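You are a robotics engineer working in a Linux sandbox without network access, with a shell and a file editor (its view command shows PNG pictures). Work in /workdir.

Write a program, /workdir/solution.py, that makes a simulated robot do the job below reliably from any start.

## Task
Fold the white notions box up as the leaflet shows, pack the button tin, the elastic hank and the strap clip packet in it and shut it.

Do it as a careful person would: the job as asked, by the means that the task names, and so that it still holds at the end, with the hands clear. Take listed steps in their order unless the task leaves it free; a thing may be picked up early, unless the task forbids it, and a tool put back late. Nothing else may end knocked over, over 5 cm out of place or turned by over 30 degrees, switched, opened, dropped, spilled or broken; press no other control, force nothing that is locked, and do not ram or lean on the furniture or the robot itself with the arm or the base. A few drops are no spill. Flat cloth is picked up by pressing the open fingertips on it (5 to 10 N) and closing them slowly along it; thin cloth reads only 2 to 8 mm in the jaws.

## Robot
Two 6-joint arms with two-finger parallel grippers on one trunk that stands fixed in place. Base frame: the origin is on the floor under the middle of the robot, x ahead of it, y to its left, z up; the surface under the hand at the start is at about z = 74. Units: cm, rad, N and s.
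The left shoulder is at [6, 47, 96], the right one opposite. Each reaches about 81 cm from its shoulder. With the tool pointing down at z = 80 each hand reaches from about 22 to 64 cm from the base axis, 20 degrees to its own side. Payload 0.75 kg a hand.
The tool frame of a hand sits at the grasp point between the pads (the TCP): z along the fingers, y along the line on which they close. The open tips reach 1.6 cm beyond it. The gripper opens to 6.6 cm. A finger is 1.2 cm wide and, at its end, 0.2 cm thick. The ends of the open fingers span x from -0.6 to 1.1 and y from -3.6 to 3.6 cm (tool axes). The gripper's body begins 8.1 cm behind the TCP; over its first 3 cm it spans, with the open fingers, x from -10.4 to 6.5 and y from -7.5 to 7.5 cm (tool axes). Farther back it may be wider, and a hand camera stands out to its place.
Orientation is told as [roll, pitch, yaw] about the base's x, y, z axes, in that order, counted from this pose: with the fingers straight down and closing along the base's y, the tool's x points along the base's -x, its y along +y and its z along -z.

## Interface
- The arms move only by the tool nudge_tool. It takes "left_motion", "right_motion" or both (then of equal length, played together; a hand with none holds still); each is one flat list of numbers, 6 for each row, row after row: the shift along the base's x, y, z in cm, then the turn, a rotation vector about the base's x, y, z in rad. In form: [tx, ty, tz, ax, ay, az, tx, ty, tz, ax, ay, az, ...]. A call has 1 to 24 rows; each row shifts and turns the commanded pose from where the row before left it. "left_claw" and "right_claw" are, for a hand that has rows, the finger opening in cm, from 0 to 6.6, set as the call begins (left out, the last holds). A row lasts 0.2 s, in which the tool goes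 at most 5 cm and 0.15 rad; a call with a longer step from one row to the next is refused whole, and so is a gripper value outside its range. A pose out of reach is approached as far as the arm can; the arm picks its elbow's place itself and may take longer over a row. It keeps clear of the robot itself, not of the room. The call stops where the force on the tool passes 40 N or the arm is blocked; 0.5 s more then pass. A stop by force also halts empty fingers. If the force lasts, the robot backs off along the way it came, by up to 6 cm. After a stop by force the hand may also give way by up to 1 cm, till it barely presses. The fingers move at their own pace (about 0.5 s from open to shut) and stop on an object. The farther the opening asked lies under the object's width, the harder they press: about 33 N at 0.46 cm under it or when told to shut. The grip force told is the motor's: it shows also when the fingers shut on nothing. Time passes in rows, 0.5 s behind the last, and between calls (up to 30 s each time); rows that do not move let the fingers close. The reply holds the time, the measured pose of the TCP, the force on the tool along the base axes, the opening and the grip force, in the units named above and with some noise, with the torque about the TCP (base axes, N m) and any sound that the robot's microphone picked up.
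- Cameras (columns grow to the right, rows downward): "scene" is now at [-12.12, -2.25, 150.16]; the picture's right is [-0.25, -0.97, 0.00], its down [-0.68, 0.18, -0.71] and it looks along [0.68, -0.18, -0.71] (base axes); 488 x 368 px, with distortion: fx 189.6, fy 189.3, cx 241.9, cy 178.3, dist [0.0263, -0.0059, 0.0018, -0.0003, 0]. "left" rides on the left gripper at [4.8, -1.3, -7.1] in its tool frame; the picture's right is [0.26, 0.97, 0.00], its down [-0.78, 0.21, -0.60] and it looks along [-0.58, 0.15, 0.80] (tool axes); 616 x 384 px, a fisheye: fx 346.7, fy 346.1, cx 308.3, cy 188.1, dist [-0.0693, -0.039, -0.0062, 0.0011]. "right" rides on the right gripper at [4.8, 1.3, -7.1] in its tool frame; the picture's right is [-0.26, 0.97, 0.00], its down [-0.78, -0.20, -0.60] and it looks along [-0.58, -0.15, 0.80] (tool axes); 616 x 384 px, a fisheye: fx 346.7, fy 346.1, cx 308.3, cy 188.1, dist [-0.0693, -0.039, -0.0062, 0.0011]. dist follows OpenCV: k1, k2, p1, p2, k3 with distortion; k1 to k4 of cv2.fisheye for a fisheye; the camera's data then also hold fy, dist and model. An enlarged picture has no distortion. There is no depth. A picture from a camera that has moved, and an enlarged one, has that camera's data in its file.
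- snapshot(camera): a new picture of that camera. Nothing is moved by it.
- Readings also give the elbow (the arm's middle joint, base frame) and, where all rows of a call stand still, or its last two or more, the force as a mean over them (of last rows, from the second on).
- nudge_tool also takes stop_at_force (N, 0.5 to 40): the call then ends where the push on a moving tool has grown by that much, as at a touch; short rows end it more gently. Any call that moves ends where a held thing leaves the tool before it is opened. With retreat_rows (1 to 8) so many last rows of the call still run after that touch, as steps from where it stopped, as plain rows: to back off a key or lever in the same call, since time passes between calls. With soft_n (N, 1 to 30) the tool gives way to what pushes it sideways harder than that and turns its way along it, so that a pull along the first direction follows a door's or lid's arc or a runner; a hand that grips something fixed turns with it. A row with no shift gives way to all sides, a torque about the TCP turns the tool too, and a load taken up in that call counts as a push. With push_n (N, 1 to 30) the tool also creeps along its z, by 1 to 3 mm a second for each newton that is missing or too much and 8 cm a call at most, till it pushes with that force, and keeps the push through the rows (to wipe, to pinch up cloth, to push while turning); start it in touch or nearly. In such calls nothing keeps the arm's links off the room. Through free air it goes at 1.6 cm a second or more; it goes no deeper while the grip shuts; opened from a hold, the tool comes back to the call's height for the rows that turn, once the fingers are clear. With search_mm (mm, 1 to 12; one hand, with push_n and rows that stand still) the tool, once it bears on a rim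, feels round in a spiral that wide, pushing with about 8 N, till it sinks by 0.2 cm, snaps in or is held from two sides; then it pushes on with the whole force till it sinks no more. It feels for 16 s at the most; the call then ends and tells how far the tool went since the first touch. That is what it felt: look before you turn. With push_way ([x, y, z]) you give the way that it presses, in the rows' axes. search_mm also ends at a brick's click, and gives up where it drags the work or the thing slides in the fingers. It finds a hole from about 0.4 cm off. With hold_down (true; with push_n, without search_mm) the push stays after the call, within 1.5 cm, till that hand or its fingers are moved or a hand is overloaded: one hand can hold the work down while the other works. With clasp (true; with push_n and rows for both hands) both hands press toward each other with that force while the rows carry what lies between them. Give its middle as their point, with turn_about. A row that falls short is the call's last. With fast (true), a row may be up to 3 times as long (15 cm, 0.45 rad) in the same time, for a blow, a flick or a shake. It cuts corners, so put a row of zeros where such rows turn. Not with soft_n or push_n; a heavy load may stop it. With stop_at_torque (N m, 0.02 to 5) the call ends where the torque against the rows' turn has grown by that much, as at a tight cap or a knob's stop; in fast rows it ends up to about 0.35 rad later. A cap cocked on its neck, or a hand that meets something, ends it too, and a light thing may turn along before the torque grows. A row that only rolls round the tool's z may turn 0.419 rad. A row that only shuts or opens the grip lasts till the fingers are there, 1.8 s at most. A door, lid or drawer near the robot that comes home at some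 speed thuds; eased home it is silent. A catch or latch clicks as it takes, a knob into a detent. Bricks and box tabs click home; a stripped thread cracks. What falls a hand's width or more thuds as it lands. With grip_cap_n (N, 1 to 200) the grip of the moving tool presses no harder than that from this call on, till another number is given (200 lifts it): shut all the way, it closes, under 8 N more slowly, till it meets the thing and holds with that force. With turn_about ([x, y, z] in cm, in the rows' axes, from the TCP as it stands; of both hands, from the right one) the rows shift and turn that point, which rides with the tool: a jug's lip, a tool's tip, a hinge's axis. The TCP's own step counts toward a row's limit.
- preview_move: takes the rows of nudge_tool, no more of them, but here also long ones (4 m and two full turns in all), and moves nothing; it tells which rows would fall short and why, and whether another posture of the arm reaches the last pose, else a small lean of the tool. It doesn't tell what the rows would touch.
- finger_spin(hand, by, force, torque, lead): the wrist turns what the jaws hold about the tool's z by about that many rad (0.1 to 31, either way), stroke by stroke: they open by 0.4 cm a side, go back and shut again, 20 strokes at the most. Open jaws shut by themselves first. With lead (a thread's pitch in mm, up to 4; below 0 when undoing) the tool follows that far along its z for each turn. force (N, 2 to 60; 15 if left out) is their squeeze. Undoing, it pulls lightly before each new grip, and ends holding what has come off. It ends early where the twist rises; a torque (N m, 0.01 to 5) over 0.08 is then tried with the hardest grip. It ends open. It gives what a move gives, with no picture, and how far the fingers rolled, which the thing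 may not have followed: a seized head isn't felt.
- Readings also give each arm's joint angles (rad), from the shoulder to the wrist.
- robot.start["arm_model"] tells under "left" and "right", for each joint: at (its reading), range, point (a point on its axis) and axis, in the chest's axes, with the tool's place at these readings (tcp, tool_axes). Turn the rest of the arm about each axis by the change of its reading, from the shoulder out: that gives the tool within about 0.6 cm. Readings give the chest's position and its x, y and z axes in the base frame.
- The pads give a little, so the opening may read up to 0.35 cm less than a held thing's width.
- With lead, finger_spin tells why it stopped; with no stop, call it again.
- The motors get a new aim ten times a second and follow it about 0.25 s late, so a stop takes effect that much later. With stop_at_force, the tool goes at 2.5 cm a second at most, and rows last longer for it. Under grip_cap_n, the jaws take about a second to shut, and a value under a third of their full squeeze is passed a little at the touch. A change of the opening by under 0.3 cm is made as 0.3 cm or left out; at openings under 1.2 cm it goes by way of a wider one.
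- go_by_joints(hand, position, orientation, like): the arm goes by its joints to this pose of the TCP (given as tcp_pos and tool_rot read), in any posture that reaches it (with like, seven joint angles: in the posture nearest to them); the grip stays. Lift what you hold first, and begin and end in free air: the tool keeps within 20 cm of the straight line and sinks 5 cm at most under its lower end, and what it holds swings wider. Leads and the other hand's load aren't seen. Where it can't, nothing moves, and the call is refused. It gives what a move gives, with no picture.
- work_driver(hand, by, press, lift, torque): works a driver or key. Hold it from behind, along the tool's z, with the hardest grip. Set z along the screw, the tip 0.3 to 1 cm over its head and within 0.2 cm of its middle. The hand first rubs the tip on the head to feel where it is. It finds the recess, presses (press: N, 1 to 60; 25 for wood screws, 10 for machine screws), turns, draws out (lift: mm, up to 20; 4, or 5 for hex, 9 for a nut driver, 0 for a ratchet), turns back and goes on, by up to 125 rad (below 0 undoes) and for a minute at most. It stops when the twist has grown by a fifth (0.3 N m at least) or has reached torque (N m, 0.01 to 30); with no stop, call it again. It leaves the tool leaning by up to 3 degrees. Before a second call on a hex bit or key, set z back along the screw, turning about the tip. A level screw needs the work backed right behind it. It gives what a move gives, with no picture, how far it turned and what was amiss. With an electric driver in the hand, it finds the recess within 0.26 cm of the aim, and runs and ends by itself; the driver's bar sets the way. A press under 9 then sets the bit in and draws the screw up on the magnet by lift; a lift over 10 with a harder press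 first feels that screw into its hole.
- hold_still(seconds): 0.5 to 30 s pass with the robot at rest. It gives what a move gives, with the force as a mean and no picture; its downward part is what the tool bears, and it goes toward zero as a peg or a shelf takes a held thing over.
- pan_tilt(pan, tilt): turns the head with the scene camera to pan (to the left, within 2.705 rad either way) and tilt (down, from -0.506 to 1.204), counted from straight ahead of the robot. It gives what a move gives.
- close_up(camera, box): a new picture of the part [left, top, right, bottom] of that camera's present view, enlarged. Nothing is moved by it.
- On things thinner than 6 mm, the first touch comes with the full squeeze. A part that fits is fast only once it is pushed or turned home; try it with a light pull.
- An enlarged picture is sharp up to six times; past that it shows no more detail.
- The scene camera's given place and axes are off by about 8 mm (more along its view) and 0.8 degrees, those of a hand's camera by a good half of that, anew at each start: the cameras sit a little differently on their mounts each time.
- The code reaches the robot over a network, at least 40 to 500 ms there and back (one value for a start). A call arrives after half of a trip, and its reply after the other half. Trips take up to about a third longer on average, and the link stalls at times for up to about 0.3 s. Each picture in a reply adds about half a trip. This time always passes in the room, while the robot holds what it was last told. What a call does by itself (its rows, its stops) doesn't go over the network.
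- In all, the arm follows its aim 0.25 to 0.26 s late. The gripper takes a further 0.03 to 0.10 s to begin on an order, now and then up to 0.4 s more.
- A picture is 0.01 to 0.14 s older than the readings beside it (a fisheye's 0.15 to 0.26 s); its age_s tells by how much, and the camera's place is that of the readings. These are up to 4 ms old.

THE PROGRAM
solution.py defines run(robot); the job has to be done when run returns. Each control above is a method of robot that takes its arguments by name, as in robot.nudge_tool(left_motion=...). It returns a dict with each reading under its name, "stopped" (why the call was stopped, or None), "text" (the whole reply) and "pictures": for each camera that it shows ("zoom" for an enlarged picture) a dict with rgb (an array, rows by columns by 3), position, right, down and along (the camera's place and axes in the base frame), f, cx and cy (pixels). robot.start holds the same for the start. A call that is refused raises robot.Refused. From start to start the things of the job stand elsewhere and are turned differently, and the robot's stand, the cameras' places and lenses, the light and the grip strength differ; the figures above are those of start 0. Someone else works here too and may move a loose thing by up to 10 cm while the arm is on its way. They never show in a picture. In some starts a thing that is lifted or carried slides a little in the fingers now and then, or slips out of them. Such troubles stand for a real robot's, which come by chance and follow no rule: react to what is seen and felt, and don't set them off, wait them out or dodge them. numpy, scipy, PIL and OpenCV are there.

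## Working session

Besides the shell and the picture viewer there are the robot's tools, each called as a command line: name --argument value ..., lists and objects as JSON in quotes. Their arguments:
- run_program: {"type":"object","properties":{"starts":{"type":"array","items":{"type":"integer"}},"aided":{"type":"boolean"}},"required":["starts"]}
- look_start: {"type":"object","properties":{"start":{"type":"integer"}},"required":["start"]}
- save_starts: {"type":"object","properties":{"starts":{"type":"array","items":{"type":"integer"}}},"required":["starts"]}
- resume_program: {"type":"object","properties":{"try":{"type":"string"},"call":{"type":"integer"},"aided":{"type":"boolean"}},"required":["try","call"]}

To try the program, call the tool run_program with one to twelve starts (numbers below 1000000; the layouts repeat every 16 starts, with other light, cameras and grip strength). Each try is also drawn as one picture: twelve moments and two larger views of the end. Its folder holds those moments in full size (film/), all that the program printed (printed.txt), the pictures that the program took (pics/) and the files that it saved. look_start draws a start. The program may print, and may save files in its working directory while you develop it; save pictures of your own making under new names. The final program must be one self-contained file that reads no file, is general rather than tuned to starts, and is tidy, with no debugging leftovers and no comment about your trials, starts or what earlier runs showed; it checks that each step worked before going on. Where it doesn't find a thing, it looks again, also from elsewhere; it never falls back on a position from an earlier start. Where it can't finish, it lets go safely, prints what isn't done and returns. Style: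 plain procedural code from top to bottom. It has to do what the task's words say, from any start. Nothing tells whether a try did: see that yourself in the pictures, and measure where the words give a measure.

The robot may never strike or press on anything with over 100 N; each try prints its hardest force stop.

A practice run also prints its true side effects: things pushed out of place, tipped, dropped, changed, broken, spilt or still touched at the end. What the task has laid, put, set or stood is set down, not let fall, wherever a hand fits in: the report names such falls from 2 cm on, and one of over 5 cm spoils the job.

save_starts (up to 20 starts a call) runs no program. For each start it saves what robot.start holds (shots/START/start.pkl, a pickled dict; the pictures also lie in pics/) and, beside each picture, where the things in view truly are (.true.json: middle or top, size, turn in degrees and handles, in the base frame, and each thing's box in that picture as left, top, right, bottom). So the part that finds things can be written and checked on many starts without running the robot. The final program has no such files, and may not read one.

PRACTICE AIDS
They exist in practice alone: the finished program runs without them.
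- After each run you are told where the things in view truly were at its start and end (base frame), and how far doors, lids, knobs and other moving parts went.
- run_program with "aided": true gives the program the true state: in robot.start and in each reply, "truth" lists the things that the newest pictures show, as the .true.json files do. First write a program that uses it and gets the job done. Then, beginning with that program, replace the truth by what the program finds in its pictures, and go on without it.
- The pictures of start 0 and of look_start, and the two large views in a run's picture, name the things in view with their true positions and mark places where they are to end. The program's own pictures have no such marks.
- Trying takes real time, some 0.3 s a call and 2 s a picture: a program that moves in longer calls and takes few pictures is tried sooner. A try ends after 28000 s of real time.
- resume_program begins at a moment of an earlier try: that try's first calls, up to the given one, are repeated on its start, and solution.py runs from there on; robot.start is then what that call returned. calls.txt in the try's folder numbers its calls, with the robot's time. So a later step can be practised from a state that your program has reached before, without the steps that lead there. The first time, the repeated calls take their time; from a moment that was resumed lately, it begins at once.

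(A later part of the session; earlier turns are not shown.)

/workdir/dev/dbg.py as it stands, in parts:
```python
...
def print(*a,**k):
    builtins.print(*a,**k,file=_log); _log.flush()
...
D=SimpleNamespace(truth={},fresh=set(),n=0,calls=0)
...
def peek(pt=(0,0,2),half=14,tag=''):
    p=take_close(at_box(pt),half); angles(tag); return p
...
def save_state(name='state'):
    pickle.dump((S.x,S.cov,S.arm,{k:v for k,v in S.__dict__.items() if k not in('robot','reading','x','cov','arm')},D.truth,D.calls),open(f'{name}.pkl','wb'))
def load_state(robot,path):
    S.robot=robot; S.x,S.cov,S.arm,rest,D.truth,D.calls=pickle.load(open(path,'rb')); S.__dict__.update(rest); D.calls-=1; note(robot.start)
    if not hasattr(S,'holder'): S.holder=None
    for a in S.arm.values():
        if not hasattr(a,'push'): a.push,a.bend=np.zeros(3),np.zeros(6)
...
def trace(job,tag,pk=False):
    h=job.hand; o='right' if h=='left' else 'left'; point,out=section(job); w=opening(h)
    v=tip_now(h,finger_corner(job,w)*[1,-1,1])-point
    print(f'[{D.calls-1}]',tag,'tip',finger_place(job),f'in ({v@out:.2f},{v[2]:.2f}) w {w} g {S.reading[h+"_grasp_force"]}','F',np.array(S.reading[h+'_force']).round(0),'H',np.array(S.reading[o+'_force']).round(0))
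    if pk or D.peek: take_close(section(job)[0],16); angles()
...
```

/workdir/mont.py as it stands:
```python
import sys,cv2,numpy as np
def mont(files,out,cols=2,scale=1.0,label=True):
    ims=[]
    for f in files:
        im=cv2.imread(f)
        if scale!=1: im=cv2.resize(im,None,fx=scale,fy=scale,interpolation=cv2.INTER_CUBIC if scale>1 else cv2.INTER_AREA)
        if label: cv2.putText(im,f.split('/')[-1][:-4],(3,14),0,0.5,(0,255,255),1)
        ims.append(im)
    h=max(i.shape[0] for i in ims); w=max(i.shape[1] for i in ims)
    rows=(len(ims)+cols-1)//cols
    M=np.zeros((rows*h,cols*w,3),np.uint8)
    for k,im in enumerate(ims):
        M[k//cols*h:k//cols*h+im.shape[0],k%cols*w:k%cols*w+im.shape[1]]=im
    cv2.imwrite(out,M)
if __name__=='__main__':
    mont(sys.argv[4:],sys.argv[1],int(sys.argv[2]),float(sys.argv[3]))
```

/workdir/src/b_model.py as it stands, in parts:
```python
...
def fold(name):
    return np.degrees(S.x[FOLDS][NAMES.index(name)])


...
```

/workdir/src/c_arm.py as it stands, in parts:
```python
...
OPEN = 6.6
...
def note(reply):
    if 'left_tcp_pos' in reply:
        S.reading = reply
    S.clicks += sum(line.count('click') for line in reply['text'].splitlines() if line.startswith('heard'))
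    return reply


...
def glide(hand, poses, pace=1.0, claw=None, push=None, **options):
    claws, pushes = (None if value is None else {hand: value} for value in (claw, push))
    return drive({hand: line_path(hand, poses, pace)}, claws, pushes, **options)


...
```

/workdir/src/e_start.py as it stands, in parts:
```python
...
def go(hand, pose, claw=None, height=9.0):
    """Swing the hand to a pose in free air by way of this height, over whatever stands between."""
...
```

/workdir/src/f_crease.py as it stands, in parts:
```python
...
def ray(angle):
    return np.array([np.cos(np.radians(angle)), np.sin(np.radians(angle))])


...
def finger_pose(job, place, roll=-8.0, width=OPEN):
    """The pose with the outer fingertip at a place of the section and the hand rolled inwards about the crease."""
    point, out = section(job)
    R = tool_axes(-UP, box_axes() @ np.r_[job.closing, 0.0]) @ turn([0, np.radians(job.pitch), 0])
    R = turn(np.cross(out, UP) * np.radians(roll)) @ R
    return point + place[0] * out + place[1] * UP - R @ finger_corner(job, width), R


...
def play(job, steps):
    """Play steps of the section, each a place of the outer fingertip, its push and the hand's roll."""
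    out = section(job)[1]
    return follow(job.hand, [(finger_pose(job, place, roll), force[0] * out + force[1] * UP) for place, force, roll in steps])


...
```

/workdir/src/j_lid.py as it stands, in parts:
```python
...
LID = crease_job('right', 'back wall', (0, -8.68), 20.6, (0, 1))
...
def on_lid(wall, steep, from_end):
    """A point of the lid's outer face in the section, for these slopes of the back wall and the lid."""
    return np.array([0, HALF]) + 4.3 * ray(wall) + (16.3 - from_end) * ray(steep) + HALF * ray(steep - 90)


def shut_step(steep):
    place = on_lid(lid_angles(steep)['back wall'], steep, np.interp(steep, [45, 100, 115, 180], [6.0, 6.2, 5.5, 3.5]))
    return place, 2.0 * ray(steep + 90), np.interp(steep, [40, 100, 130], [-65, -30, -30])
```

```bash
cd /workdir; cat src/f_crease.py src/g_ears.py src/h_front.py src/j_lid.py
```

```text
# ---------------------------------------------------------------- holding the card down

PRESS = 20.0


def on_panel(name, point, angles=None):
    """Where a point of the flat blank, given with its height over the card's middle, is, or is at other fold angles."""
    folds = np.radians([(angles or {}).get(n, fold(n)) for n in NAMES])
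    Rs, ts = panel_frames(S.x[PLACE], folds)
    return Rs[NAMES.index(name)] @ np.asarray(point, float) + ts[NAMES.index(name)]


def hold_down(hand, spot):
    """Press the shut fingertips on a spot of the card that lies on the table, leaning clear of the other hand."""
    pose = box_pose([*spot, 0.45], [0, -0.7 * SIGN[hand], -1], [0, 1, 0])
    go(hand, raised(pose, 1.5), 0.0)
    settle(hand, raised(pose, 1.5), 0.3)
    glide(hand, [pose], 0.7)
    glide(hand, [pose] * 4, push=-PRESS * UP)
    if S.holder:
        let_up()
    S.holder = hand


def keep_holding():
    """Bring the holding hand's press back; a stop of the other hand takes it away."""
    if S.holder and not S.arm[S.holder].push.any():
        glide(S.holder, [pose_aimed(S.holder)] * 4, push=-PRESS * UP)


def let_up():
    hand, S.holder = S.holder, None
    glide(hand, [pose_aimed(hand)] * 3 + [raised(pose_aimed(hand), 3.0)], 1.5, push=0)
    in_free_air(hand)
    park(hand)


# ---------------------------------------------------------------- folding a panel up

KEPT = 0.6


def crease_job(hand, name, at, reach, closing, pitch=0.0, base=0.0):
    """The hand meets the crease at this point, closing this way and pitched so; the edge lies that far out.

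    The front wall has the inner wall standing off it at an angle; its own length is then the base.
    """
    return SimpleNamespace(hand=hand, name=name, at=np.array(at), reach=reach, closing=closing, pitch=pitch, base=base)


def section(job):
    """Where the hand meets a crease, on the table, and the level way out across it."""
    return at_box([*job.at, 0]), box_axes() @ np.r_[PANELS[job.name][2], 0.0]


def ray(angle):
    return np.array([np.cos(np.radians(angle)), np.sin(np.radians(angle))])


def slope(job, angle):
    """How steeply the card stands at its edge when it is pushed to this angle of the crease."""
    bent = fold('wall top') + fold('inner wall') + np.clip(2.5 * (angle - fold(job.name)), 0, 18)
    return angle + bent * (job.base > 0)


def on_face(job, angle, from_edge=0.0):
    """A point on the card's outer face in the section across its crease: outwards, and up from the table."""
    steep = slope(job, angle)
    return np.array([0, HALF]) + job.base * ray(angle) + (job.reach - from_edge) * ray(steep) + HALF * ray(steep - 90)


def finger_corner(job, width=OPEN):
    """The lowest corner of the outer finger's pad, in the tool frame."""
    side = np.sign(np.dot(job.closing, PANELS[job.name][2]))
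    return np.array([TIP[0] - 0.5 * np.sign(job.pitch), side * width / 2, TIP[2]])


def finger_pose(job, place, roll=-8.0, width=OPEN):
    """The pose with the outer fingertip at a place of the section and the hand rolled inwards about the crease."""
    point, out = section(job)
    R = tool_axes(-UP, box_axes() @ np.r_[job.closing, 0.0]) @ turn([0, np.radians(job.pitch), 0])
    R = turn(np.cross(out, UP) * np.radians(roll)) @ R
    return point + place[0] * out + place[1] * UP - R @ finger_corner(job, width), R


def finger_place(job):
    """Where in the section the outer fingertip is."""
    point, out = section(job)
    off = tip_now(job.hand, finger_corner(job, opening(job.hand))) - point
    return np.array([off @ out, off[2]])


def come_down(hand, pose):
    """Bring the open hand from over a pose to just above it."""
    glide(hand, [raised(pose, max(1.0, pose_aimed(hand)[0][2] - pose[0][2])), raised(pose, 1.0)], 1.5, OPEN)
    in_free_air(hand)
    settle(hand, raised(pose, 1.0))


def pinch_edge_up(job):
    """Pinch a flat panel's edge against a fingertip that is pressed on the card, and roll the hand to lift it."""
    hand, span = job.hand, OPEN - 0.5
    inner = np.array([job.reach - span, 2 * HALF])

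    def pose(roll, width):
        return finger_pose(job, inner + width * ray(roll), roll, width)

    come_down(hand, pose(-2.6, OPEN))
    glide(hand, [pose(-2.6, OPEN)], 0.6)
    stopped = glide(hand, [pose(-2.6, OPEN)] * 3, push=-18 * UP)
    trace(job, 'down')
    stopped = stopped or glide(hand, [pose(-2.6, span)] * 2 + [pose(roll, span) for roll in (-2.2, -1.8)], 1.0,
                               span - 0.8, grip_cap_n=10)
    trace(job, 'touched')
    span = opening(hand)
    inner[0] = finger_place(job)[0] - span
    press = 18 + np.clip(22 - S.reading[hand + '_force'][2], 0, 14)
    stopped = stopped or glide(hand, [pose(-1.5, span)] * 3, push=-press * UP)
    trace(job, f'press {press}')
    stopped = stopped or glide(hand, [pose(roll, span) for roll in (-1, 0, 1)], 1.0, span - 1.4, grip_cap_n=17)
    trace(job, 'pinched')
    for part in np.array_split(np.arange(3, 28, 3), 3 if D.peek else 1):
        stopped = stopped or glide(hand, [pose(roll, span - roll / 60) for roll in part], 3.0)
        trace(job, f'roll {part[-1]}')
    glide(hand, [pose_aimed(hand)], 3.0, OPEN, 0)
    glide(hand, [raised(pose(10, OPEN), 1.0), raised(pose(-8, OPEN), 6.5)], 2.0)
    in_free_air(hand)


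def play(job, steps):
    """Play steps of the section, each a place of the outer fingertip, its push and the hand's roll."""
    out = section(job)[1]
    return follow(job.hand, [(finger_pose(job, place, roll), force[0] * out + force[1] * UP) for place, force, roll in steps])


def meet_edge(job, place, force, roll):
    """Come down outside the card's edge and push against it."""
    hand, outside, down = job.hand, place + [0.6, 0], np.array([0, -5.0 * (place[1] < 0.1)])
    come_down(hand, finger_pose(job, outside, roll))
    return play(job, [(outside + [0, 0.5], 0 * down, roll)] + [(outside, down, roll)] * 2
                + [(outside + t * (place - outside), down + t * force, roll) for t in (0.3, 0.6, 1, 1)])


def leave_edge(job):
    outside = finger_place(job) + [1.5, 0]
    glide(job.hand, [finger_pose(job, outside), finger_pose(job, [outside[0], max(6.5, outside[1] + 3)])], 1.5, push=0)
    in_free_air(job.hand)


def lift_step(job, angle):
    force = min(angle * 1.8, 25) / job.reach * ray(angle + 90) - 12 * ray(angle)
    return on_face(job, angle), force, min(angle / 2 - 6, 15)


def lift_edge(job):
    """Push a fingertip hard against a flat panel's cut edge and take it up by friction till the crease breaks."""
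    stopped = meet_edge(job, *lift_step(job, 0))
    trace(job, 'at edge')
    for part in np.array_split(np.r_[0, 1, 2, np.arange(4, 53, 4)], 4 if D.peek else 1):
        stopped = stopped or play(job, [lift_step(job, angle) for angle in part])
        trace(job, f'to {part[-1]} {on_face(job, part[-1])}')
    leave_edge(job)


def sweep_step(job, angle, start):
    """The step for a panel that stood at the start angle and is now at this one.

    The pad first takes the panel's edge along by friction; the fingertip then gets under the panel's face.
    """
    steep, edge = slope(job, angle), on_face(job, angle)
    under = np.interp(steep, [45, 80], [min(1.1, on_face(job, start)[1]), 1.1])
    share = np.interp(steep, [70, 90], [0, 1])
    place = (1 - share) * (edge - [0, under]) + share * on_face(job, angle, 1.1)
    lever = edge + share * (place - edge)
    torque = np.clip(angle - start, 0, 18 + 0.07 * angle)
    force = torque / (lever @ lever) * np.array([-lever[1], lever[0]]) - np.interp(steep, [20, 80], [8, 1]) * unit(lever)
    return place, force, np.interp(angle, [30, 70], [-8, -22 if job.base else -8])


def sweep(job, goal):
    """Fold a panel to the goal with the outer finger, keep it there till the crease has set, and let it go."""
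    start = fold(job.name)
    stopped = meet_edge(job, *sweep_step(job, start, start))
    trace(job, 'at edge')
    angles = np.linspace(start, goal, int((goal - start) * (job.base + job.reach) / 25) + 2)[1:]
    for part in (np.array_split(angles, 5) if D.peek else [angles]):
        stopped = stopped or play(job, [sweep_step(job, angle, start) for angle in part])
        trace(job, f'to {part[-1]:.0f} {sweep_step(job, part[-1], start)[0]}')
    if not stopped:
        note(S.robot.hold_still(seconds=12))
        trace(job, 'held', True)
        play(job, [sweep_step(job, angle, angle) for angle in np.linspace(goal, KEPT * goal - 15, 8)])
    leave_edge(job)


def inspect(hand, poses, guesses):
    """See some folds, which should be near one of the guesses, from the first of these poses that shows them."""
    loosen(0.5, 2.0)
    for pose in poses:
        glide(hand, [pose], 2.0, OPEN)
        in_free_air(hand)
        if look(hand, guesses):
            return
    raise Trouble(f'the {" and ".join(guesses[0])} is not to be seen')


def look_at_crease(job, *angles):
    poses = [finger_pose(job, place, roll) for place, roll in (([0.5, 6.5], -8), ([3.0, 10.0], 8), ([0.0, 14.0], -12))]
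    inspect(job.hand, poses, [{job.name: angle} for angle in angles])


def crease(job, least, goal):
    """Fold a panel so far beyond upright that it springs back to no less than the least angle."""
    go(job.hand, finger_pose(job, [0.5, 6.5]), OPEN)
    look_at_crease(job, fold(job.name))
    for _ in range(9):
        start = fold(job.name)
        if start >= least:
            return
        keep_holding()
        if on_face(job, start)[1] < 0.45:
            pinch_edge_up(job)
            look_at_crease(job, 12, 0, 25)
        else:
            sweep(job, goal)
            for ear in (name for name in NAMES if PANELS[name][0] == job.name):
                expect(ear, -12, 12)
            look_at_crease(job, KEPT * goal, start, 70, 50, 30, 110)
            if 60 < fold(job.name) < least:
                goal += (least + 3 - fold(job.name)) / KEPT
    raise Trouble(f'the {job.name} does not stay folded')


# ---------------------------------------------------------------- the ears

FORK = 0.9


def ear_pose(hand, name, angle, lead=0.0):
    """The pose with an ear, which stands at this angle, between the fingertips."""
    side, end = np.sign(PANELS[name][1])
    tip = on_panel(name, [9.9 * side, 12.0 * end, lead], {name: angle})
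    turned = np.radians(min(5 + 0.8 * angle, 125))
    free_end = box_axes() @ [-side * np.sin(turned), end * np.cos(turned), 0]
    fingers = leaning(hand, tip, 9)[:, 2]
    return tip_pose(tip, tool_axes(fingers, np.cross(fingers, free_end)))


def turn_ear(hand, name, goal):
    """Take an ear loosely between the fingers and turn it inwards, low down, so that its wall doesn't give way."""
    start = fold(name)
    pose = ear_pose(hand, name, start)
    go(hand, raised(pose, 3.6), 3.0, 6.5)
    settle(hand, raised(pose, 3.6), 0.25)
    stopped = glide(hand, [pose], 1.0)
    stopped = stopped or glide(hand, [ear_pose(hand, name, angle, 0.2) for angle in np.linspace(start, goal, 24)], 2.0, FORK)
    if not stopped:
        note(S.robot.hold_still(seconds=12))
        peek(tag='held')
        glide(hand, [ear_pose(hand, name, angle) for angle in np.linspace(goal, KEPT * goal, 10)], 2.0, 1.8)
    rise(hand, 6.5)


def look_at_ear(hand, name, *angles):
    across = box_axes() @ [*np.sign(PANELS[name][1]) * [-1, 1], 0]
    p, R = ear_pose(hand, name, angles[0])
    poses = [(p + aside * across + height * UP, R) for aside, height in ((2.5, 5), (4.5, 8), (-1, 11))]
    go(hand, poses[0], OPEN, 6.5)
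    inspect(hand, poses, [{name: angle} for angle in angles])


def fold_ear(hand, name, least=81, goal=149):
    look_at_ear(hand, name, fold(name))
    for _ in range(5):
        start = fold(name)
        if start >= least:
            return
        keep_holding()
        turn_ear(hand, name, goal)
        look_at_ear(hand, name, 85, start, 60, 35, 105)
        if 60 < fold(name) < least:
            goal = min(165, goal + (least + 4 - fold(name)) / KEPT)
    raise Trouble(f'the {name} does not stay folded')
# ---------------------------------------------------------------- the front wall

FRONT = ('front wall', 'wall top', 'inner wall')
FRONT_LIFT = crease_job('left', 'wall top', (0, 12.95), 4.65, (0, 1))
FRONT_SWEEP = crease_job('left', 'front wall', (0, 8.65), 4.65, (0, 1), base=4.3)


def look_at_front(*guesses):
    poses = [finger_pose(FRONT_SWEEP, place, roll) for place, roll in (([7, 10], -12), ([10, 12], -25), ([4, 15], -10))]
    go('left', poses[0], OPEN, 10.0)
    inspect('left', poses, [dict(zip(FRONT, angles)) for angles in guesses])


def roll_pose(angles, width, gap=0.0):
    """The pose with the inner fingertip on the inner wall's outer face, for these angles of the three creases."""
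    point = on_panel('inner wall', [0, 16.5, -HALF - gap], dict(zip(FRONT, angles)))
    lean = np.radians(np.interp(sum(angles), [200, 260], [20, 0]))
    R = box_axes() @ tool_axes([0, -np.sin(lean), -np.cos(lean)], [0, 1, 0])
    corner = np.array([TIP[0], -width / 2 - np.interp(sum(angles), [150, 200], [0.2, 0]), TIP[2]])
    return point - R @ corner, R


def astride(width, height):
    """The pose with the outer finger against the upright front wall."""
    return box_pose([0, 8.75 - width / 2, height], -UP, [0, 1, 0])


def roll_over():
    """Push the inner wall over the ears with one finger, get the other behind the front wall, and shut them."""
    start = np.array([fold(name) for name in FRONT])
    pose = roll_pose(start, 4.4, 0.8)
    glide('left', [raised(pose, 4.0)], 2.0, 4.4)
    in_free_air('left')
    settle('left', raised(pose, 4.0), 0.25)
    upright = np.array([90, min(90, start[1] + 14), start[2] + 7])
    way = np.vstack([np.linspace(start, upright, 10), np.linspace(upright, [90, 90, max(28, upright[2])], 14)])
    glide('left', [pose], 1.0)
    glide('left', [roll_pose(angles, 4.4) for angles in way], 1.0)
    glide('left', [astride(3.5, height) for height in (3.4, 2.8, 2.3)], 1.0, 3.5, -9 * UP)
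    glide('left', [astride(2.6, height) for height in (1.8, 1.3, 0.9)], 1.0, 2.6, -6 * UP)
    glide('left', [astride(2.6, 0.55)] * 3, 1.0, push=0)
    for _ in range(3):
        glide('left', [astride(1.0, 0.55)] * 10, 1.0, 0.0, grip_cap_n=200)
        show('left', f'g {S.reading["left_grasp_force"]}'); peek((0, 6, 2))
        if opening('left') < 1.1:
            return True
    return False


def seat_tabs():
    """Draw the lightly shut fingers down the double wall, so that the inner wall's tabs click into their slots."""
    clicks = S.clicks
    for cap in (10, 14, 7):
        glide('left', [pose_aimed('left')] * 3, 1.0, 1.5)
        glide('left', [astride(1.0, 2.7)], 1.0)
        glide('left', [astride(1.0, 2.7)] * 6, 1.0, 0.0, grip_cap_n=cap)
        glide('left', [astride(1.0, 2.7)] * 2 + [astride(1.0, 1.6)], 0.25, push=-(10 + cap) * UP)
        show('left', f'g {S.reading["left_grasp_force"]}'); peek((0, 6, 2))
        glide('left', [pose_now('left')] * 3, 1.0, push=0)
        if S.clicks >= clicks + 2:
            break
    return S.clicks > clicks


def fold_front():
    look_at_front((0, 0, 0))
    for _ in range(9):
        start = tuple(fold(name) for name in FRONT)
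        keep_holding()
        if on_face(FRONT_SWEEP, start[0])[1] < 0.45:
            lift_edge(FRONT_LIFT)
            look_at_front((0, 18, 0), (0, 0, 0), (12, 0, 0), (0, 0, 22))
        elif start[0] < 35:
            sweep(FRONT_SWEEP, 92)
            look_at_front((50, 18, 0), (30, 40, 0), start)
        else:
            clicks = S.clicks
            if roll_over():
                seat_tabs()
            glide('left', [pose_aimed('left')] * 3, 1.0, 3.0)
            rise('left', 9.0)
            if S.clicks > clicks:
                for name, angle in zip(FRONT, (89.5, 82, 98)):
                    expect(name, angle, 1)
                return
            look_at_front((50, 55, 55), (50, 55, 30), start)
    raise Trouble('the tabs of the front wall do not click home')


# ---------------------------------------------------------------- the lid

LID = crease_job('right', 'back wall', (0, -8.68), 20.6, (0, 1))


def lid_angles(steep):
    """How the two creases share the lid's turn from the table; the back wall's gives way first."""
    wall = min(90.0, max(0.6 * steep, steep - 8))
    return {'back wall': wall, 'lid': steep - wall}


def wing_pose(angles):
    """The pose with the near wing between the fingertips."""
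    lean = np.radians(np.interp(sum(angles.values()), [0, 80], [-5, 25]))
    R = box_axes() @ tool_axes([0, -np.sin(lean), -np.cos(lean)], [1, 0, 0])
    return tip_pose(on_panel('near wing', [-9.5, -19.5, 0], angles), R)


def raise_back_wall(goal):
    """Lift the lid by a wing, near its crease, so that the back wall is what folds."""
    start = {name: fold(name) for name in ('back wall', 'lid')}
    pose = wing_pose(start)
    go('right', raised(pose, 3.0), 3.0)
    settle('right', raised(pose, 3.0), 0.25)
    glide('right', [pose], 1.0)
    glide('right', [pose] * 6, 1.0, 0.0, grip_cap_n=8)
    show('right', 'pinched'); peek((0, -8, 7), 26)
    way = [(wing_pose(lid_angles(steep)), min(steep / 8, 2.6) * box_axes() @ np.r_[0, ray(90 - steep)])
           for steep in np.linspace(sum(start.values()), goal, 24)]
    stopped = follow('right', way)
    show('right', 'up'); peek((0, -8, 7), 26)
    if not stopped:
        note(S.robot.hold_still(seconds=12))
        glide('right', [wing_pose({'back wall': steep, 'lid': 0}) for steep in np.linspace(goal, 0.5 * goal, 12)], 2.0, push=0)
    show('right', 'down'); peek((0, -8, 7), 26)
    glide('right', [pose_aimed('right')] * 3, 1.0, 3.0, 0)
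    shift('right', box_axes() @ [0, 3, 6], 2.0)
    in_free_air('right')


def on_lid(wall, steep, from_end):
    """A point of the lid's outer face in the section, for these slopes of the back wall and the lid."""
    return np.array([0, HALF]) + 4.3 * ray(wall) + (16.3 - from_end) * ray(steep) + HALF * ray(steep - 90)


def shut_step(steep):
    place = on_lid(lid_angles(steep)['back wall'], steep, np.interp(steep, [45, 100, 115, 180], [6.0, 6.2, 5.5, 3.5]))
    return place, 2.0 * ray(steep + 90), np.interp(steep, [40, 100, 130], [-65, -30, -30])
```

```bash
cd /workdir; cat dev/dbg.py dev/tail.py build.sh last.sh; cat dev/e37.py; cat dev/e27.py
```

```text
import pickle, time, builtins, traceback
_log=open('log.txt','w')
def print(*a,**k):
    builtins.print(*a,**k,file=_log); _log.flush()
np.set_printoptions(precision=2, suppress=True, linewidth=200)
TN={'far side':'left side','near side':'right side','far front ear':'left front ear','near front ear':'right front ear','far back ear':'left back ear','near back ear':'right back ear','far wing':'left lid wing','near wing':'right lid wing','flap':'lid flap'}
D=SimpleNamespace(truth={},fresh=set(),n=0,calls=0)
_note=note
def note(r):
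    D.calls+=1
    if r.get('truth') and r.get('pictures'):
        D.fresh=set()
        for t in r['truth']:
            n=t['name'].replace('white notions box','B'); D.truth[n]=t; D.fresh.add(n)
    if r.get('stopped'): print('   STOP',r['stopped'][:150])
    for l in r.get('text','').split('\n'):
        if l and not l.startswith(('stops so far','left_','right_','time_s','chest','head','left joints','right joints')) and l!='taken' and 'times; it has' not in l and not r.get('stopped'): print('   TEXT',l[:200])
    return _note(r)
def tfold(n):
    t=D.truth.get('B '+TN.get(n,n)); return t['now'] if t else 0.0
def tplace():
    t=D.truth['B']; return np.array([t['centre'][0],t['centre'][1],wrap(np.radians(t['yaw']-180))])
def ab(n): return ''.join(w[0] for w in n.split()).upper() if ' ' in n else n
AB={n:ab(n) for n in NAMES}; AB['far wing']='fwing'; AB['near wing']='nwing'
def tstr(): return ' '.join(f"{AB[n]}={tfold(n):.0f}{'' if 'B '+TN.get(n,n) in D.fresh else '?'}" for n in NAMES[1:] if abs(tfold(n))>1.5)
def angles(tag=''):
    if 'B' not in D.truth: return
    t=D.truth['B']
    print(f'[{D.calls-1}]',tag,tstr(),'| box',t['centre'][:2],round(np.degrees(tplace()[2])),t['tilt'] or '')
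def use_truth(doubt=1.0):
    for n in NAMES[1:]:
        if abs(tfold(n))>1 or abs(fold(n))>1: expect(n,tfold(n),doubt if 'B '+TN.get(n,n) in D.fresh else 6)
def show(h,tag='',pt=TIP):
    p,R=pose_now(h); a=pose_aimed(h)
    print(f"[{D.calls-1}] {tag} {h} tip",in_box(p+R@pt),'off',(p+R@pt-a[0]-a[1]@pt)@box_axes(),'F',np.array(S.reading[h+'_force']).round(0),'w',opening(h))
def overlay(fit,name=None):
    im=fit.picture['rgb'][:,:,::-1].copy()
    if fit.count:
        for u,g in zip(fit.at,fit.good): cv2.circle(im,tuple(u.round().astype(int)),1,(0,0,255) if g else (255,128,0),-1)
    D.n+=1; cv2.imwrite(f'ov_{D.calls-1:03d}_{name or fit.picture["source"]}.jpg',im)
def report(fit,tag=''):
    overlay(fit)
    if fit.count: print(f'[{D.calls-1}] fit',tag,fit.picture['source'],f'share {fit.share:.2f} n {fit.count} sur {fit.surprise:.1f} place',fit.x[:2],f'{np.degrees(fit.x[2]):.1f}',' '.join(f"{AB[n]}={np.degrees(fit.x[FOLDS][k]):.0f}" for k,n in enumerate(NAMES) if abs(fit.x[FOLDS][k])>.03 and (D.only is None or AB[n] in D.only)))
    else: print('fit failed',tag)
def peek(pt=(0,0,2),half=14,tag=''):
    p=take_close(at_box(pt),half); angles(tag); return p
def dlook(h,reach=12,tag=''):
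    p=take(h); use_truth(); f=fit_box(p,S.x,reach); report(f,tag)
    if f.share>.5: accept(f)
    return f
def setup(robot):
    S.robot=robot; note(robot.start); reset_belief(); S.arm={h:load_arm(h) for h in HANDS}
    for h in HANDS: start_from_here(h)
def save_state(name='state'):
    pickle.dump((S.x,S.cov,S.arm,{k:v for k,v in S.__dict__.items() if k not in('robot','reading','x','cov','arm')},D.truth,D.calls),open(f'{name}.pkl','wb'))
def load_state(robot,path):
    S.robot=robot; S.x,S.cov,S.arm,rest,D.truth,D.calls=pickle.load(open(path,'rb')); S.__dict__.update(rest); D.calls-=1; note(robot.start)
    if not hasattr(S,'holder'): S.holder=None
    for a in S.arm.values():
        if not hasattr(a,'push'): a.push,a.bend=np.zeros(3),np.zeros(6)
def dcalib(robot):
    setup(robot)
    travel({h:(np.array([28,36*s,100.]),tool_axes([0,0,-1],[0,1,0])) for h,s in (('left',1),('right',-1))})
    note(robot.pan_tilt(pan=0.0,tilt=0.9)); take('scene')
    S.x[PLACE]=tplace()
    f=fit_box(take_close(at_box([0,-7,0]),32),S.x,30); report(f); accept(f)
    for h,s in (('left',1),('right',-1)):
        for k,(pt,fi,cl) in enumerate((([-3,4*s-3,10],[.2,-.35*s,-1],[s,.6,0]),([-6,6*s-4,8],[.05,-.1*s,-1],[0,1,0]),([0,4*s-4,8],[.3,-.5*s,-1],[s,-.4,0]))):
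            travel({h:box_pose(pt,fi,cl)})
            p=take(h)
            if k==0: S.arm[h].mount=find_mount(h,p); print(S.arm[h].mount[0])
            f=fit_box(p,S.x,40); report(f); accept(f)
        travel({h:box_pose([-6,22*s,18],[0,0,-1],[s,.6,0])})
        print(h,np.degrees(S.x[OFFSET[h]]))

_accept=accept
def accept(fit):
    _accept(fit); report(fit)
    if 'B' in D.truth:
        angles(' true')
_best_fit=best_fit
def best_fit(picture,names=({},),tries=14):
    t=time.process_time(); x=(S.x.copy(),S.cov.copy()); f=_best_fit(picture,names,tries)
    ok=f.count and all(shows(f,n) for n in names[0])
    if f.share<.78 or not ok:
        print(f'[{D.calls-1}] POOR FIT {picture["source"]} share {f.share:.2f} n {f.count} shows {ok} t {time.process_time()-t:.1f}'); overlay(f,'poor')
    pickle.dump((picture,x,S.arm,names,{n:tfold(n) for n in NAMES[1:]},D.truth.get('B')),open(f'fit_{D.calls-1:03d}.pkl','wb'))
    return f
D.peek=False
def trace(job,tag,pk=False):
    h=job.hand; o='right' if h=='left' else 'left'; point,out=section(job); w=opening(h)
    v=tip_now(h,finger_corner(job,w)*[1,-1,1])-point
    print(f'[{D.calls-1}]',tag,'tip',finger_place(job),f'in ({v@out:.2f},{v[2]:.2f}) w {w} g {S.reading[h+"_grasp_force"]}','F',np.array(S.reading[h+'_force']).round(0),'H',np.array(S.reading[o+'_force']).round(0))
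    if pk or D.peek: take_close(section(job)[0],16); angles()
D.only=None
_tstr=tstr
def tstr(): return ' '.join(w for w in _tstr().split() if D.only is None or w.split('=')[0] in D.only)
D.P=12
_run=run
def run(robot):
    try: _run(robot)
    except Exception: print(traceback.format_exc()[-900:])
#!/bin/bash
cd /workdir; cat src/*.py dev/dbg.py $1 dev/tail.py > solution.py; python3 -m py_compile solution.py
#!/bin/bash
cd /workdir; cat $(ls -d runs/*|tail -1)/log.txt | awk '/^\[[0-9]+\]  .*\| box/ {sub(/^\[[0-9]+\] */,""); printf " >> %s", $0; next} {printf "\n%s", $0}' | sed 's/  */ /g; s/\[ /[/g; s/ \]/]/g; s/\. / /g; s/\.\]/]/g' | cut -c1-${1:-200}; echo
def tr(tag):
    trace(LID,tag); peek((0,-6,7),26)
def run(robot):
    load_state(robot,'/workdir/runs/059_start10/state.pkl')
    D.only=('flap','lid','BW','nwing')
    let_up()
    hold_down('left',(0,0))
    print('ease',ease('right',[wing_pose(lid_angles(s)) for s in range(0,86,5)]))
    raise_back_wall(85)
    peek((0,-8,7),26); use_truth()
    rise('right',22)
    let_up()
    top=box_pose([0,8.45,4.7],[0,-1,-1],[0,1,0])
    go('left',raised(top,1.5),0.0); settle('left',raised(top,1.5)); glide('left',[top],.7); glide('left',[top]*4,push=-PRESS*UP); S.holder='left'
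    save_state('state0'); print('saved at',D.calls-1)
    job=LID
    steep=fold('back wall')+fold('lid')
    under=on_lid(fold('back wall'),steep,6.0)+0.6*ray(steep-90)
    roll=shut_step(steep)[2]
    go('right',finger_pose(job,under+9*ray(steep-10),roll),OPEN,22)
    glide('right',[finger_pose(job,under,roll)],1.0); tr('under')
    for a,b in ((steep,70),(70,98),(98,115),(115,130),(130,150),(150,165),(165,172),(172,180),(180,183)):
        play(job,[shut_step(g) for g in np.linspace(a,b,10)[1:]]); tr(f'{b} {shut_step(b)[0]}')
    note(robot.hold_still(seconds=12)); tr('held')
    save_state('state2'); print('saved at',D.calls-1)
    for a,b in ((183,176),(176,165),(165,140)):
        play(job,[shut_step(g) for g in np.linspace(a,b,6)[1:]]); tr(f'{b} {shut_step(b)[0]}')
def run(robot):
    load_state(robot,'/workdir/runs/052_start10/state2.pkl')
    global trace
    _t=trace
    trace=lambda job,tag,pk=False: _t(job,tag,pk) if pk else None
    for name,x,goals in (('near side',-8.15,(95,105)),('far side',8.15,(100,110))):
        job=crease_job('left',name,(x,4),4.2,(-1,0),16)
        go(job.hand, finger_pose(job, [0.5, 6.5]), OPEN); look_at_crease(job,fold(job.name))
        for goal in goals:
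            sweep(job,goal); look_at_crease(job,88)
    save_state(); print('saved at',D.calls-1)
```

```bash
cd /workdir; ./last.sh 220; ls runs/063_start10 | head -30; ls runs/063_start10/pics | tail -30; ls tmp | head -80
```

```text
ease 0.3423929050883885
[386] pinched right tip [-7.86 -19.48 1.86] off [-0.14 0.02 -0.08] F [1 0 4] w 0.33 >> nwing=84 flap=100 | box [37.9, 3.4] 2 
[388] up right tip [-7.81 -8.38 10.89] off [-0.09 0.04 -0.1] F [-7 -18 -2] w 0.28 >> BW=77 lid=4 nwing=90 flap=100 | box [37.9, 3.4] 2 
[391] down right tip [-7.84 -15.3 8.91] off [-0.12 0.15 0.12] F [8 12 -4] w 0.25 >> BW=40 lid=4 nwing=89 flap=100 | box [37.8, 3.4] 2 >> BW=34 nwing=89 flap=100 | box [37.8, 3.4] 2 
saved at 404
[408] under tip [12.43 7.85] in (9.63,13.83) w 6.6 g 0.0 F [-6 -2 4] H [3 -2 23] >> BW=34 nwing=89 flap=100 | box [37.8, 3.4] 2 1
[410] 70 [5.65 13.49] tip [5.42 13.52] in (1.01,18.43) w 6.6 g 0.1 F [-5 -6 -1] H [1 -1 24] >> BW=64 lid=4 nwing=89 flap=100 | box [37.8, 3.4] 2 1
[412] 98 [-1.26 14.48] tip [-1.27 14.48] in (-6.90,17.93) w 6.6 g 0.1 F [-8 -10 -1] H [2 -1 24] >> BW=89 lid=7 nwing=89 flap=100 | box [37.8, 3.4] 2 2
[414] 115 [-4.43 14.3] tip [-3.81 13.91] in (-9.57,17.12) w 6.6 g 0.2 F [-12 -17 2] H [-0 0 24] >> BW=91 lid=19 nwing=89 flap=107 | box [37.9, 3.5] 2 2
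[416] 130 [-7.12 13.17] tip [-4.92 13.18] in (-10.78,16.26) w 6.62 g 0.2 F [-17 -32 14] H [-2 6 27] >> BW=92 lid=22 nwing=89 flap=107 | box [38.7, 4.4] 4 
 STOP stopped in row 3 (right hand): the force on the tool passed its limit at 40 N (the readings are from after the stop); the commanded pose is now the me
[418] 150 [-10.21 10.52] tip [-5.18 13.25] in (-11.02,16.33) w 6.6 g 0.4 F [7 7 6] H [1 1 3] >> BW=91 lid=21 nwing=89 flap=108 | box [39.1, 4.9] 4 
 STOP stopped in row 3 (right hand): the force on the tool passed its limit at 48 N (the readings are from after the stop); the commanded pose is now the me
[420] 165 [-11.88 7.79] tip [-6.72 12.64] in (-12.51,15.80) w 6.6 g 0.0 F [9 11 0] H [3 2 1] >> BW=91 lid=21 nwing=89 flap=119 | box [40.8, 6.9] 2 
 STOP stopped in row 6 (right hand): the force on the tool passed its limit at 40 N (the readings are from after the stop); the commanded pose is now the me
[422] 172 [-12.41 6.35] tip [-11.43 11.8] in (-16.93,15.44) w 6.6 g 0.2 F [1 2 4] H [-0 -0 -1] >> BW=91 lid=21 nwing=89 flap=131 | box [40.4, 11.9] 1 
 STOP stopped in row 4 (right hand): the force on the tool passed its limit at 40 N (the readings are from after the stop); the commanded pose is now the me
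[424] 180 [-12.8 4.6] tip [-12.31 11.87] in (-17.74,15.62) w 6.6 g 0.3 F [4 5 3] H [2 -0 -0] >> BW=91 lid=20 nwing=89 flap=131 | box [40.7, 13.0] 1 
 STOP stopped in row 4 (right hand): the force on the tool passed its limit at 42 N (the readings are from after the stop); the commanded pose is now the me
[426] 183 [-12.79 3.93] tip [-12.77 11.59] in (-18.19,15.36) w 6.6 g 0.1 F [11 14 5] H [2 -0 -0] >> BW=91 lid=16 nwing=89 flap=134 | box [40.9, 14.1] 0 
[428] held tip [-12.69 11.61] in (-18.10,15.38) w 6.6 g 0.1 F [6 7 2] H [0 0 0] >> BW=90 lid=16 nwing=89 flap=134 | box [40.9, 14.1] 0 
saved at 429
 STOP stopped in row 4 (right hand): the force on the tool passed its limit at 40 N (the readings are from after the stop); the commanded pose is now the me
[430] 176 [-12.64 5.48] tip [-12.84 11.58] in (-18.21,15.41) w 6.6 g 0.2 F [5 5 4] H [-0 -0 -0] >> BW=91 lid=16 nwing=89 flap=134 | box [40.9, 14.2] 0 
[432] 165 [-11.88 7.79] tip [-11.68 9.84] in (-17.32,13.27) w 6.6 g 0.1 F [3 1 7] H [0 0 -0] >> BW=39 lid=71 nwing=89 flap=135 | box [38.7, 16.1] 2 
[434] 140 [-8.77 12] tip [-8.9 11.26] in (-14.65,14.50) w 6.6 g 0.0 F [12 16 -2] H [-1 -0 -0] >> BW=48 lid=36 nwing=89 flap=100 | box [38.1, 16.6] 1 

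calls.txt
film
film.png
log.txt
pics
printed.txt
solution.py
state0.pkl
state2.pkl
451_zoom.json
451_zoom.png
465_zoom.json
465_zoom.png
467_zoom.json
467_zoom.png
469_zoom.json
469_zoom.png
471_zoom.json
471_zoom.png
474_zoom.json
474_zoom.png
476_zoom.json
476_zoom.png
478_zoom.json
478_zoom.png
480_zoom.json
480_zoom.png
482_zoom.json
482_zoom.png
484_zoom.json
484_zoom.png
486_zoom.json
486_zoom.png
488_zoom.json
488_zoom.png
490_zoom.json
490_zoom.png
492_zoom.json
492_zoom.png
c1.py
c2.py
m.png
m2.png
s1.py
scene0.png
scene1.png
x.png
z.py
```

```bash
cd /workdir; python3 - <<'E'
import json
t=json.load(open('shots/10/pics/000_scene.true.json'))
for th in t['things']:
    if 'box' in th['name'] and th['name']!='white notions box' and 'lid' not in th['name'] and 'inside' not in th['name']: continue
    print(json.dumps(th)[:900])
E
```

```text
{"name": "white notions box", "centre": [40.4, 8.5, 74.1], "size": [16.3, 17.3, 0.3], "yaw": 180.0, "tilt": 0, "foot_top_z": [74.0, 74.3], "box": [202, 151, 256, 191]}
{"name": "button tin", "centre": [33.7, 36.0, 75.0], "size": [5.0, 5.0, 2.1], "yaw": -88.0, "tilt": 0, "foot_top_z": [74.0, 76.1], "box": [139, 172, 156, 187]}
{"name": "white notions box inside", "top": [40.4, 8.3, 74.3], "size": [13.6, 13.6], "yaw": 180.0}
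{"name": "elastic hank", "centre": [44.0, 38.2, 74.9], "size": [7.8, 4.0, 1.8], "yaw": -96.0, "tilt": 0, "foot_top_z": [74.0, 75.8], "box": [138, 149, 162, 162]}
{"name": "strap clip packet", "centre": [42.7, -33.1, 75.0], "size": [6.2, 4.2, 2.0], "yaw": -77.0, "tilt": 0, "foot_top_z": [74.0, 76.0], "box": [337, 164, 360, 178]}
{"name": "white notions box right lid wing", "centre": [31.0, -12.9, 74.1], "handles": [[30.0, -13.9, 74.1]], "moves": "turns", "axis": [0.0, 1.0, 0.0], "pivot": [32.7, -12.7, 74.1], "now": 0.0, "shut_open": [90.0, 0.0], "box": [268, 190, 313, 204]}
{"name": "white notions box lid", "centre": [40.4, -12.7, 74.1], "moves": "turns", "axis": [-1.0, 0.0, 0.0], "pivot": [40.4, -4.5, 74.1], "now": 0.0, "shut_open": [90.0, 0.0], "box": [266, 155, 315, 195]}
```

```bash
cd /workdir; python3 - <<'E'
import re
s=open('src/j_lid.py').read()
s=s.replace("np.interp(steep, [45, 100, 115, 180], [6.0, 6.2, 5.5, 3.5])","np.interp(steep, [45, 95, 125, 180], [4.5, 4.2, 3.8, 2.0])")
s=s.replace("np.interp(steep, [40, 100, 130], [-65, -30, -30])","np.interp(steep, [40, 100, 130], [-65, -25, -25])")
open('src/j_lid.py','w').write(s)
E
cat > dev/e38.py <<'E'
def tr(tag):
    trace(LID,tag); peek((0,-2,7),20)
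def run(robot):
    load_state(robot,'/workdir/runs/063_start10/state0.pkl')
    D.only=('flap','lid','BW','nwing','fwing','NS','FS')
    job=LID
    steep=fold('back wall')+fold('lid')
    under=on_lid(fold('back wall'),steep,4.5)+0.6*ray(steep-90)
    roll=shut_step(steep)[2]
    go('right',finger_pose(job,under+8*ray(steep-10),roll),OPEN,22)
    glide('right',[finger_pose(job,under,roll)],1.0); tr('under')
    for a,b in ((steep,70),(70,98),(98,115),(115,130),(130,145),(145,160)):
        play(job,[shut_step(g) for g in np.linspace(a,b,10)[1:]]); tr(f'{b} {shut_step(b)[0]}')
    save_state('state1'); print('saved at',D.calls-1)
    for a,b in ((160,167),(167,172),(172,180),(180,183)):
        play(job,[shut_step(g) for g in np.linspace(a,b,10)[1:]]); tr(f'{b} {shut_step(b)[0]}')
    note(robot.hold_still(seconds=12)); tr('held')
    save_state('state2'); print('saved at',D.calls-1)
    for a,b in ((183,176),(176,165),(165,140)):
        play(job,[shut_step(g) for g in np.linspace(a,b,6)[1:]]); tr(f'{b} {shut_step(b)[0]}')
E
./build.sh dev/e38.py
```

```text
(no output)
```

resume_program --try "063_start10" --call 404 --aided true

```text
start 10: the program ran to its end; ended at 815 s after 21 calls; force stops 0; side effects: notions box roll is still touched; notions box lid is still touched; picture: runs/064_start10/film.png
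truly, at the start (base frame, cm): white notions box middle [40.4, 8.5, 74.1], turned 180.0 degrees; button tin middle [33.7, 36.0, 75.0], turned -88.0 degrees; white notions box inside top [40.4, 8.3, 74.3], turned 180.0 degrees; elastic hank middle [44.0, 38.2, 74.9], turned -96.0 degrees; strap clip packet middle [42.7, -33.1, 75.0], turned -77.0 degrees; white notions box inner wall middle [40.4, 24.2, 74.1], turned to 0.0 degrees (shut 90.0, open 0.0); white notions box wall top middle [40.4, 21.8, 74.1], turned to -0.0 degrees (shut 90.0, open 0.0); white notions box front wall middle [40.4, 19.3, 74.1], turned to -0.0 degrees (shut 90.0, open 0.0); white notions box right front ear middle [30.1, 19.5, 74.1], turned to -0.0 degrees (shut 90.0, open 0.0); white notions box left front ear middle [50.7, 19.5, 74.1], turned to -0.0 degrees (shut 90.0, open 0.0); white notions box right back ear middle [30.1, -2.3, 74.1], turned to 0.0 degrees (shut 90.0, open 0.0); white notions box right side middle [30.1, 8.5, 74.1], turned to 0.0 degrees (shut 90.0, open 0.0); white notions box right lid wing middle [31.0, -12.9, 74.1], turned to 0.0 degrees (shut 90.0, open 0.0); white notions box back wall middle [40.4, -2.4, 74.1], turned to -0.0 degrees (shut 90.0, open 0.0); white notions box lid middle [40.4, -12.7, 74.1], turned to 0.0 degrees (shut 90.0, open 0.0); white notions box left side middle [50.7, 8.4, 74.1], turned to 0.0 degrees (shut 90.0, open 0.0)
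truly, at the end (base frame, cm): white notions box middle [38.0, 3.5, 75.1], turned -178.0 degrees; button tin middle [33.7, 36.0, 75.0], turned -88.0 degrees; white notions box inside top [38.0, 3.4, 75.3], turned -178.0 degrees; elastic hank middle [44.0, 38.2, 74.9], turned -96.0 degrees; strap clip packet middle [42.7, -33.2, 75.0], turned -76.0 degrees; white notions box wall top middle [37.7, 12.3, 78.5], turned to 81.5 degrees (shut 90.0, open 0.0); white notions box lid flap middle [37.7, 11.5, 78.6], turned to 99.7 degrees (shut 90.0, open 0.0); white notions box front wall middle [37.7, 12.4, 76.3], turned to 89.4 degrees (shut 90.0, open 0.0); white notions box inner wall middle [37.7, 11.7, 76.5], turned to 97.5 degrees (shut 90.0, open 0.0); white notions box lid middle [38.0, 3.6, 80.3], turned to 83.3 degrees (shut 90.0, open 0.0); white notions box left lid wing middle [45.3, 4.2, 78.7], turned to 103.1 degrees (shut 90.0, open 0.0); white notions box left side middle [46.2, 4.1, 77.3], turned to 89.3 degrees (shut 90.0, open 0.0); white notions box right lid wing middle [30.3, 3.6, 78.7], turned to 88.8 degrees (shut 90.0, open 0.0); white notions box right side middle [29.8, 3.5, 77.3], turned to 89.9 degrees (shut 90.0, open 0.0); white notions box back wall middle [38.3, -4.8, 78.3], turned to 90.6 degrees (shut 90.0, open 0.0); white notions box right back ear middle [32.6, -4.7, 78.2], turned to 90.0 degrees (shut 90.0, open 0.0)
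truly, parts that move: white notions box inner wall turns from 90 (shut) to 0 (open) degrees: 0 at the start, 0 to 97.6 on the way, 97.5 at the end; white notions box wall top turns from 90 (shut) to 0 (open) degrees: -0 at the start, -0 to 81.5 on the way, 81.5 at the end; white notions box front wall turns from 90 (shut) to 0 (open) degrees: -0 at the start, -0 to 90 on the way, 89.4 at the end; white notions box right front ear turns from 90 (shut) to 0 (open) degrees: -0 at the start, -0 to -0 on the way, -0 at the end; white notions box left front ear turns from 90 (shut) to 0 (open) degrees: -0 at the start, -0 to -0 on the way, -0 at the end; white notions box right back ear turns from 90 (shut) to 0 (open) degrees: 0 at the start, 0 to 90.1 on the way, 90 at the end; white notions box right side turns from 90 (shut) to 0 (open) degrees: 0 at the start, 0 to 89.9 on the way, 89.9 at the end; white notions box right lid wing turns from 90 (shut) to 0 (open) degrees: 0 at the start, 0 to 90.2 on the way, 88.8 at the end
```

```bash
cd /workdir; ./last.sh 220
```

```text
[408] under tip [13.68 8.72] in (10.91,14.71) w 6.6 g 0.1 F [-7 -2 5] H [2 -1 24] >> FS=89 NS=90 BW=34 fwing=103 nwing=89 flap=100 | box [37.8, 3.4] 2 1
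[410] 70 [6.25 15.12] tip [6.05 15.14] in (1.42,19.85) w 6.6 g 0.0 F [-7 -5 1] H [2 -1 24] >> FS=89 NS=90 BW=63 lid=4 fwing=103 nwing=89 flap=100 | box [37.8, 3.4] 2 1
[412] 98 [-1.54 16.49] tip [-1.53 16.52] in (-7.44,19.47) w 6.6 g 0.1 F [-8 -11 -2] H [-0 0 25] >> FS=89 NS=90 BW=88 lid=7 fwing=103 nwing=89 flap=100 | box [37.8, 3.4] 2 2
[414] 115 [-5.09 15.72] tip [-5.07 15.64] in (-11.03,18.46) w 6.6 g 0.0 F [-9 -14 0] H [0 -0 25] >> FS=89 NS=90 BW=91 lid=22 fwing=103 nwing=89 flap=100 | box [37.8, 3.4] 2 3
[416] 130 [-8.03 14.25] tip [-7.88 14.04] in (-13.88,16.79) w 6.6 g 0.1 F [-9 -14 -2] H [1 1 25] >> FS=89 NS=90 BW=91 lid=38 fwing=103 nwing=89 flap=100 | box [37.8, 3.4] 2 3
[418] 145 [-10.69 12.12] tip [-10.4 11.87] in (-16.38,14.65) w 6.6 g 0.0 F [-10 -16 -0] H [-0 2 25] >> FS=89 NS=90 BW=91 lid=54 fwing=103 nwing=89 flap=100 | box [37.9, 3.4] 2 3
[420] 160 [-12.77 9.26] tip [-12.42 8.91] in (-18.43,11.65) w 6.6 g 0.0 F [-11 -18 -0] H [0 0 24] >> FS=89 NS=90 BW=91 lid=70 fwing=103 nwing=89 flap=100 | box [37.9, 3.5] 2 3
saved at 421
[422] 167 [-13.49 7.72] tip [-12.81 7.74] in (-18.77,10.45) w 6.54 g 0.1 F [-7 -15 4] H [-1 4 25] >> FS=89 NS=90 BW=91 lid=76 fwing=103 nwing=89 flap=100 | box [38.0, 3.5] 2 5
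[424] 172 [-13.88 6.55] tip [-13.34 6.76] in (-19.30,9.53) w 6.57 g 0.1 F [-7 -14 2] H [-2 5 26] >> FS=89 NS=90 BW=91 lid=83 fwing=103 nwing=89 flap=100 | box [38.0, 3.5] 2 7
Traceback (most recent call last):
 File "solution.py", line 1483, in run
 try: _run(robot)
 ~~~~^^^^^^^
 File "solution.py", line 1476, in run
 play(job,[shut_step(g) for g in np.linspace(a,b,10)[1:]]); tr(f'{b} {shut_step(b)[0]}')
 ~~~~^^^^^^^^^^^^^^^^^^^^^^^^^^^^^^^^^^^^^^^^^^^^^^^^^^^^^
 File "solution.py", line 1073, in play
 return follow(job.hand, [(finger_pose(job, place, roll), force[0] * out + force[1] * UP) for place, force, roll in steps])
 File "solution.py", line 434, in follow
 raise Trouble(f'the {hand} hand does not reach {np.round(pose[0], 1)}')
<run_path>.Trouble: the right hand does not reach [38.1 11.2 83.2]
```

```bash
cd /workdir; python3 mont.py tmp/m.png 3 0.7 $(ls runs/064_start10/pics/*zoom.png | tail -6)
```

```text
(no output)
```

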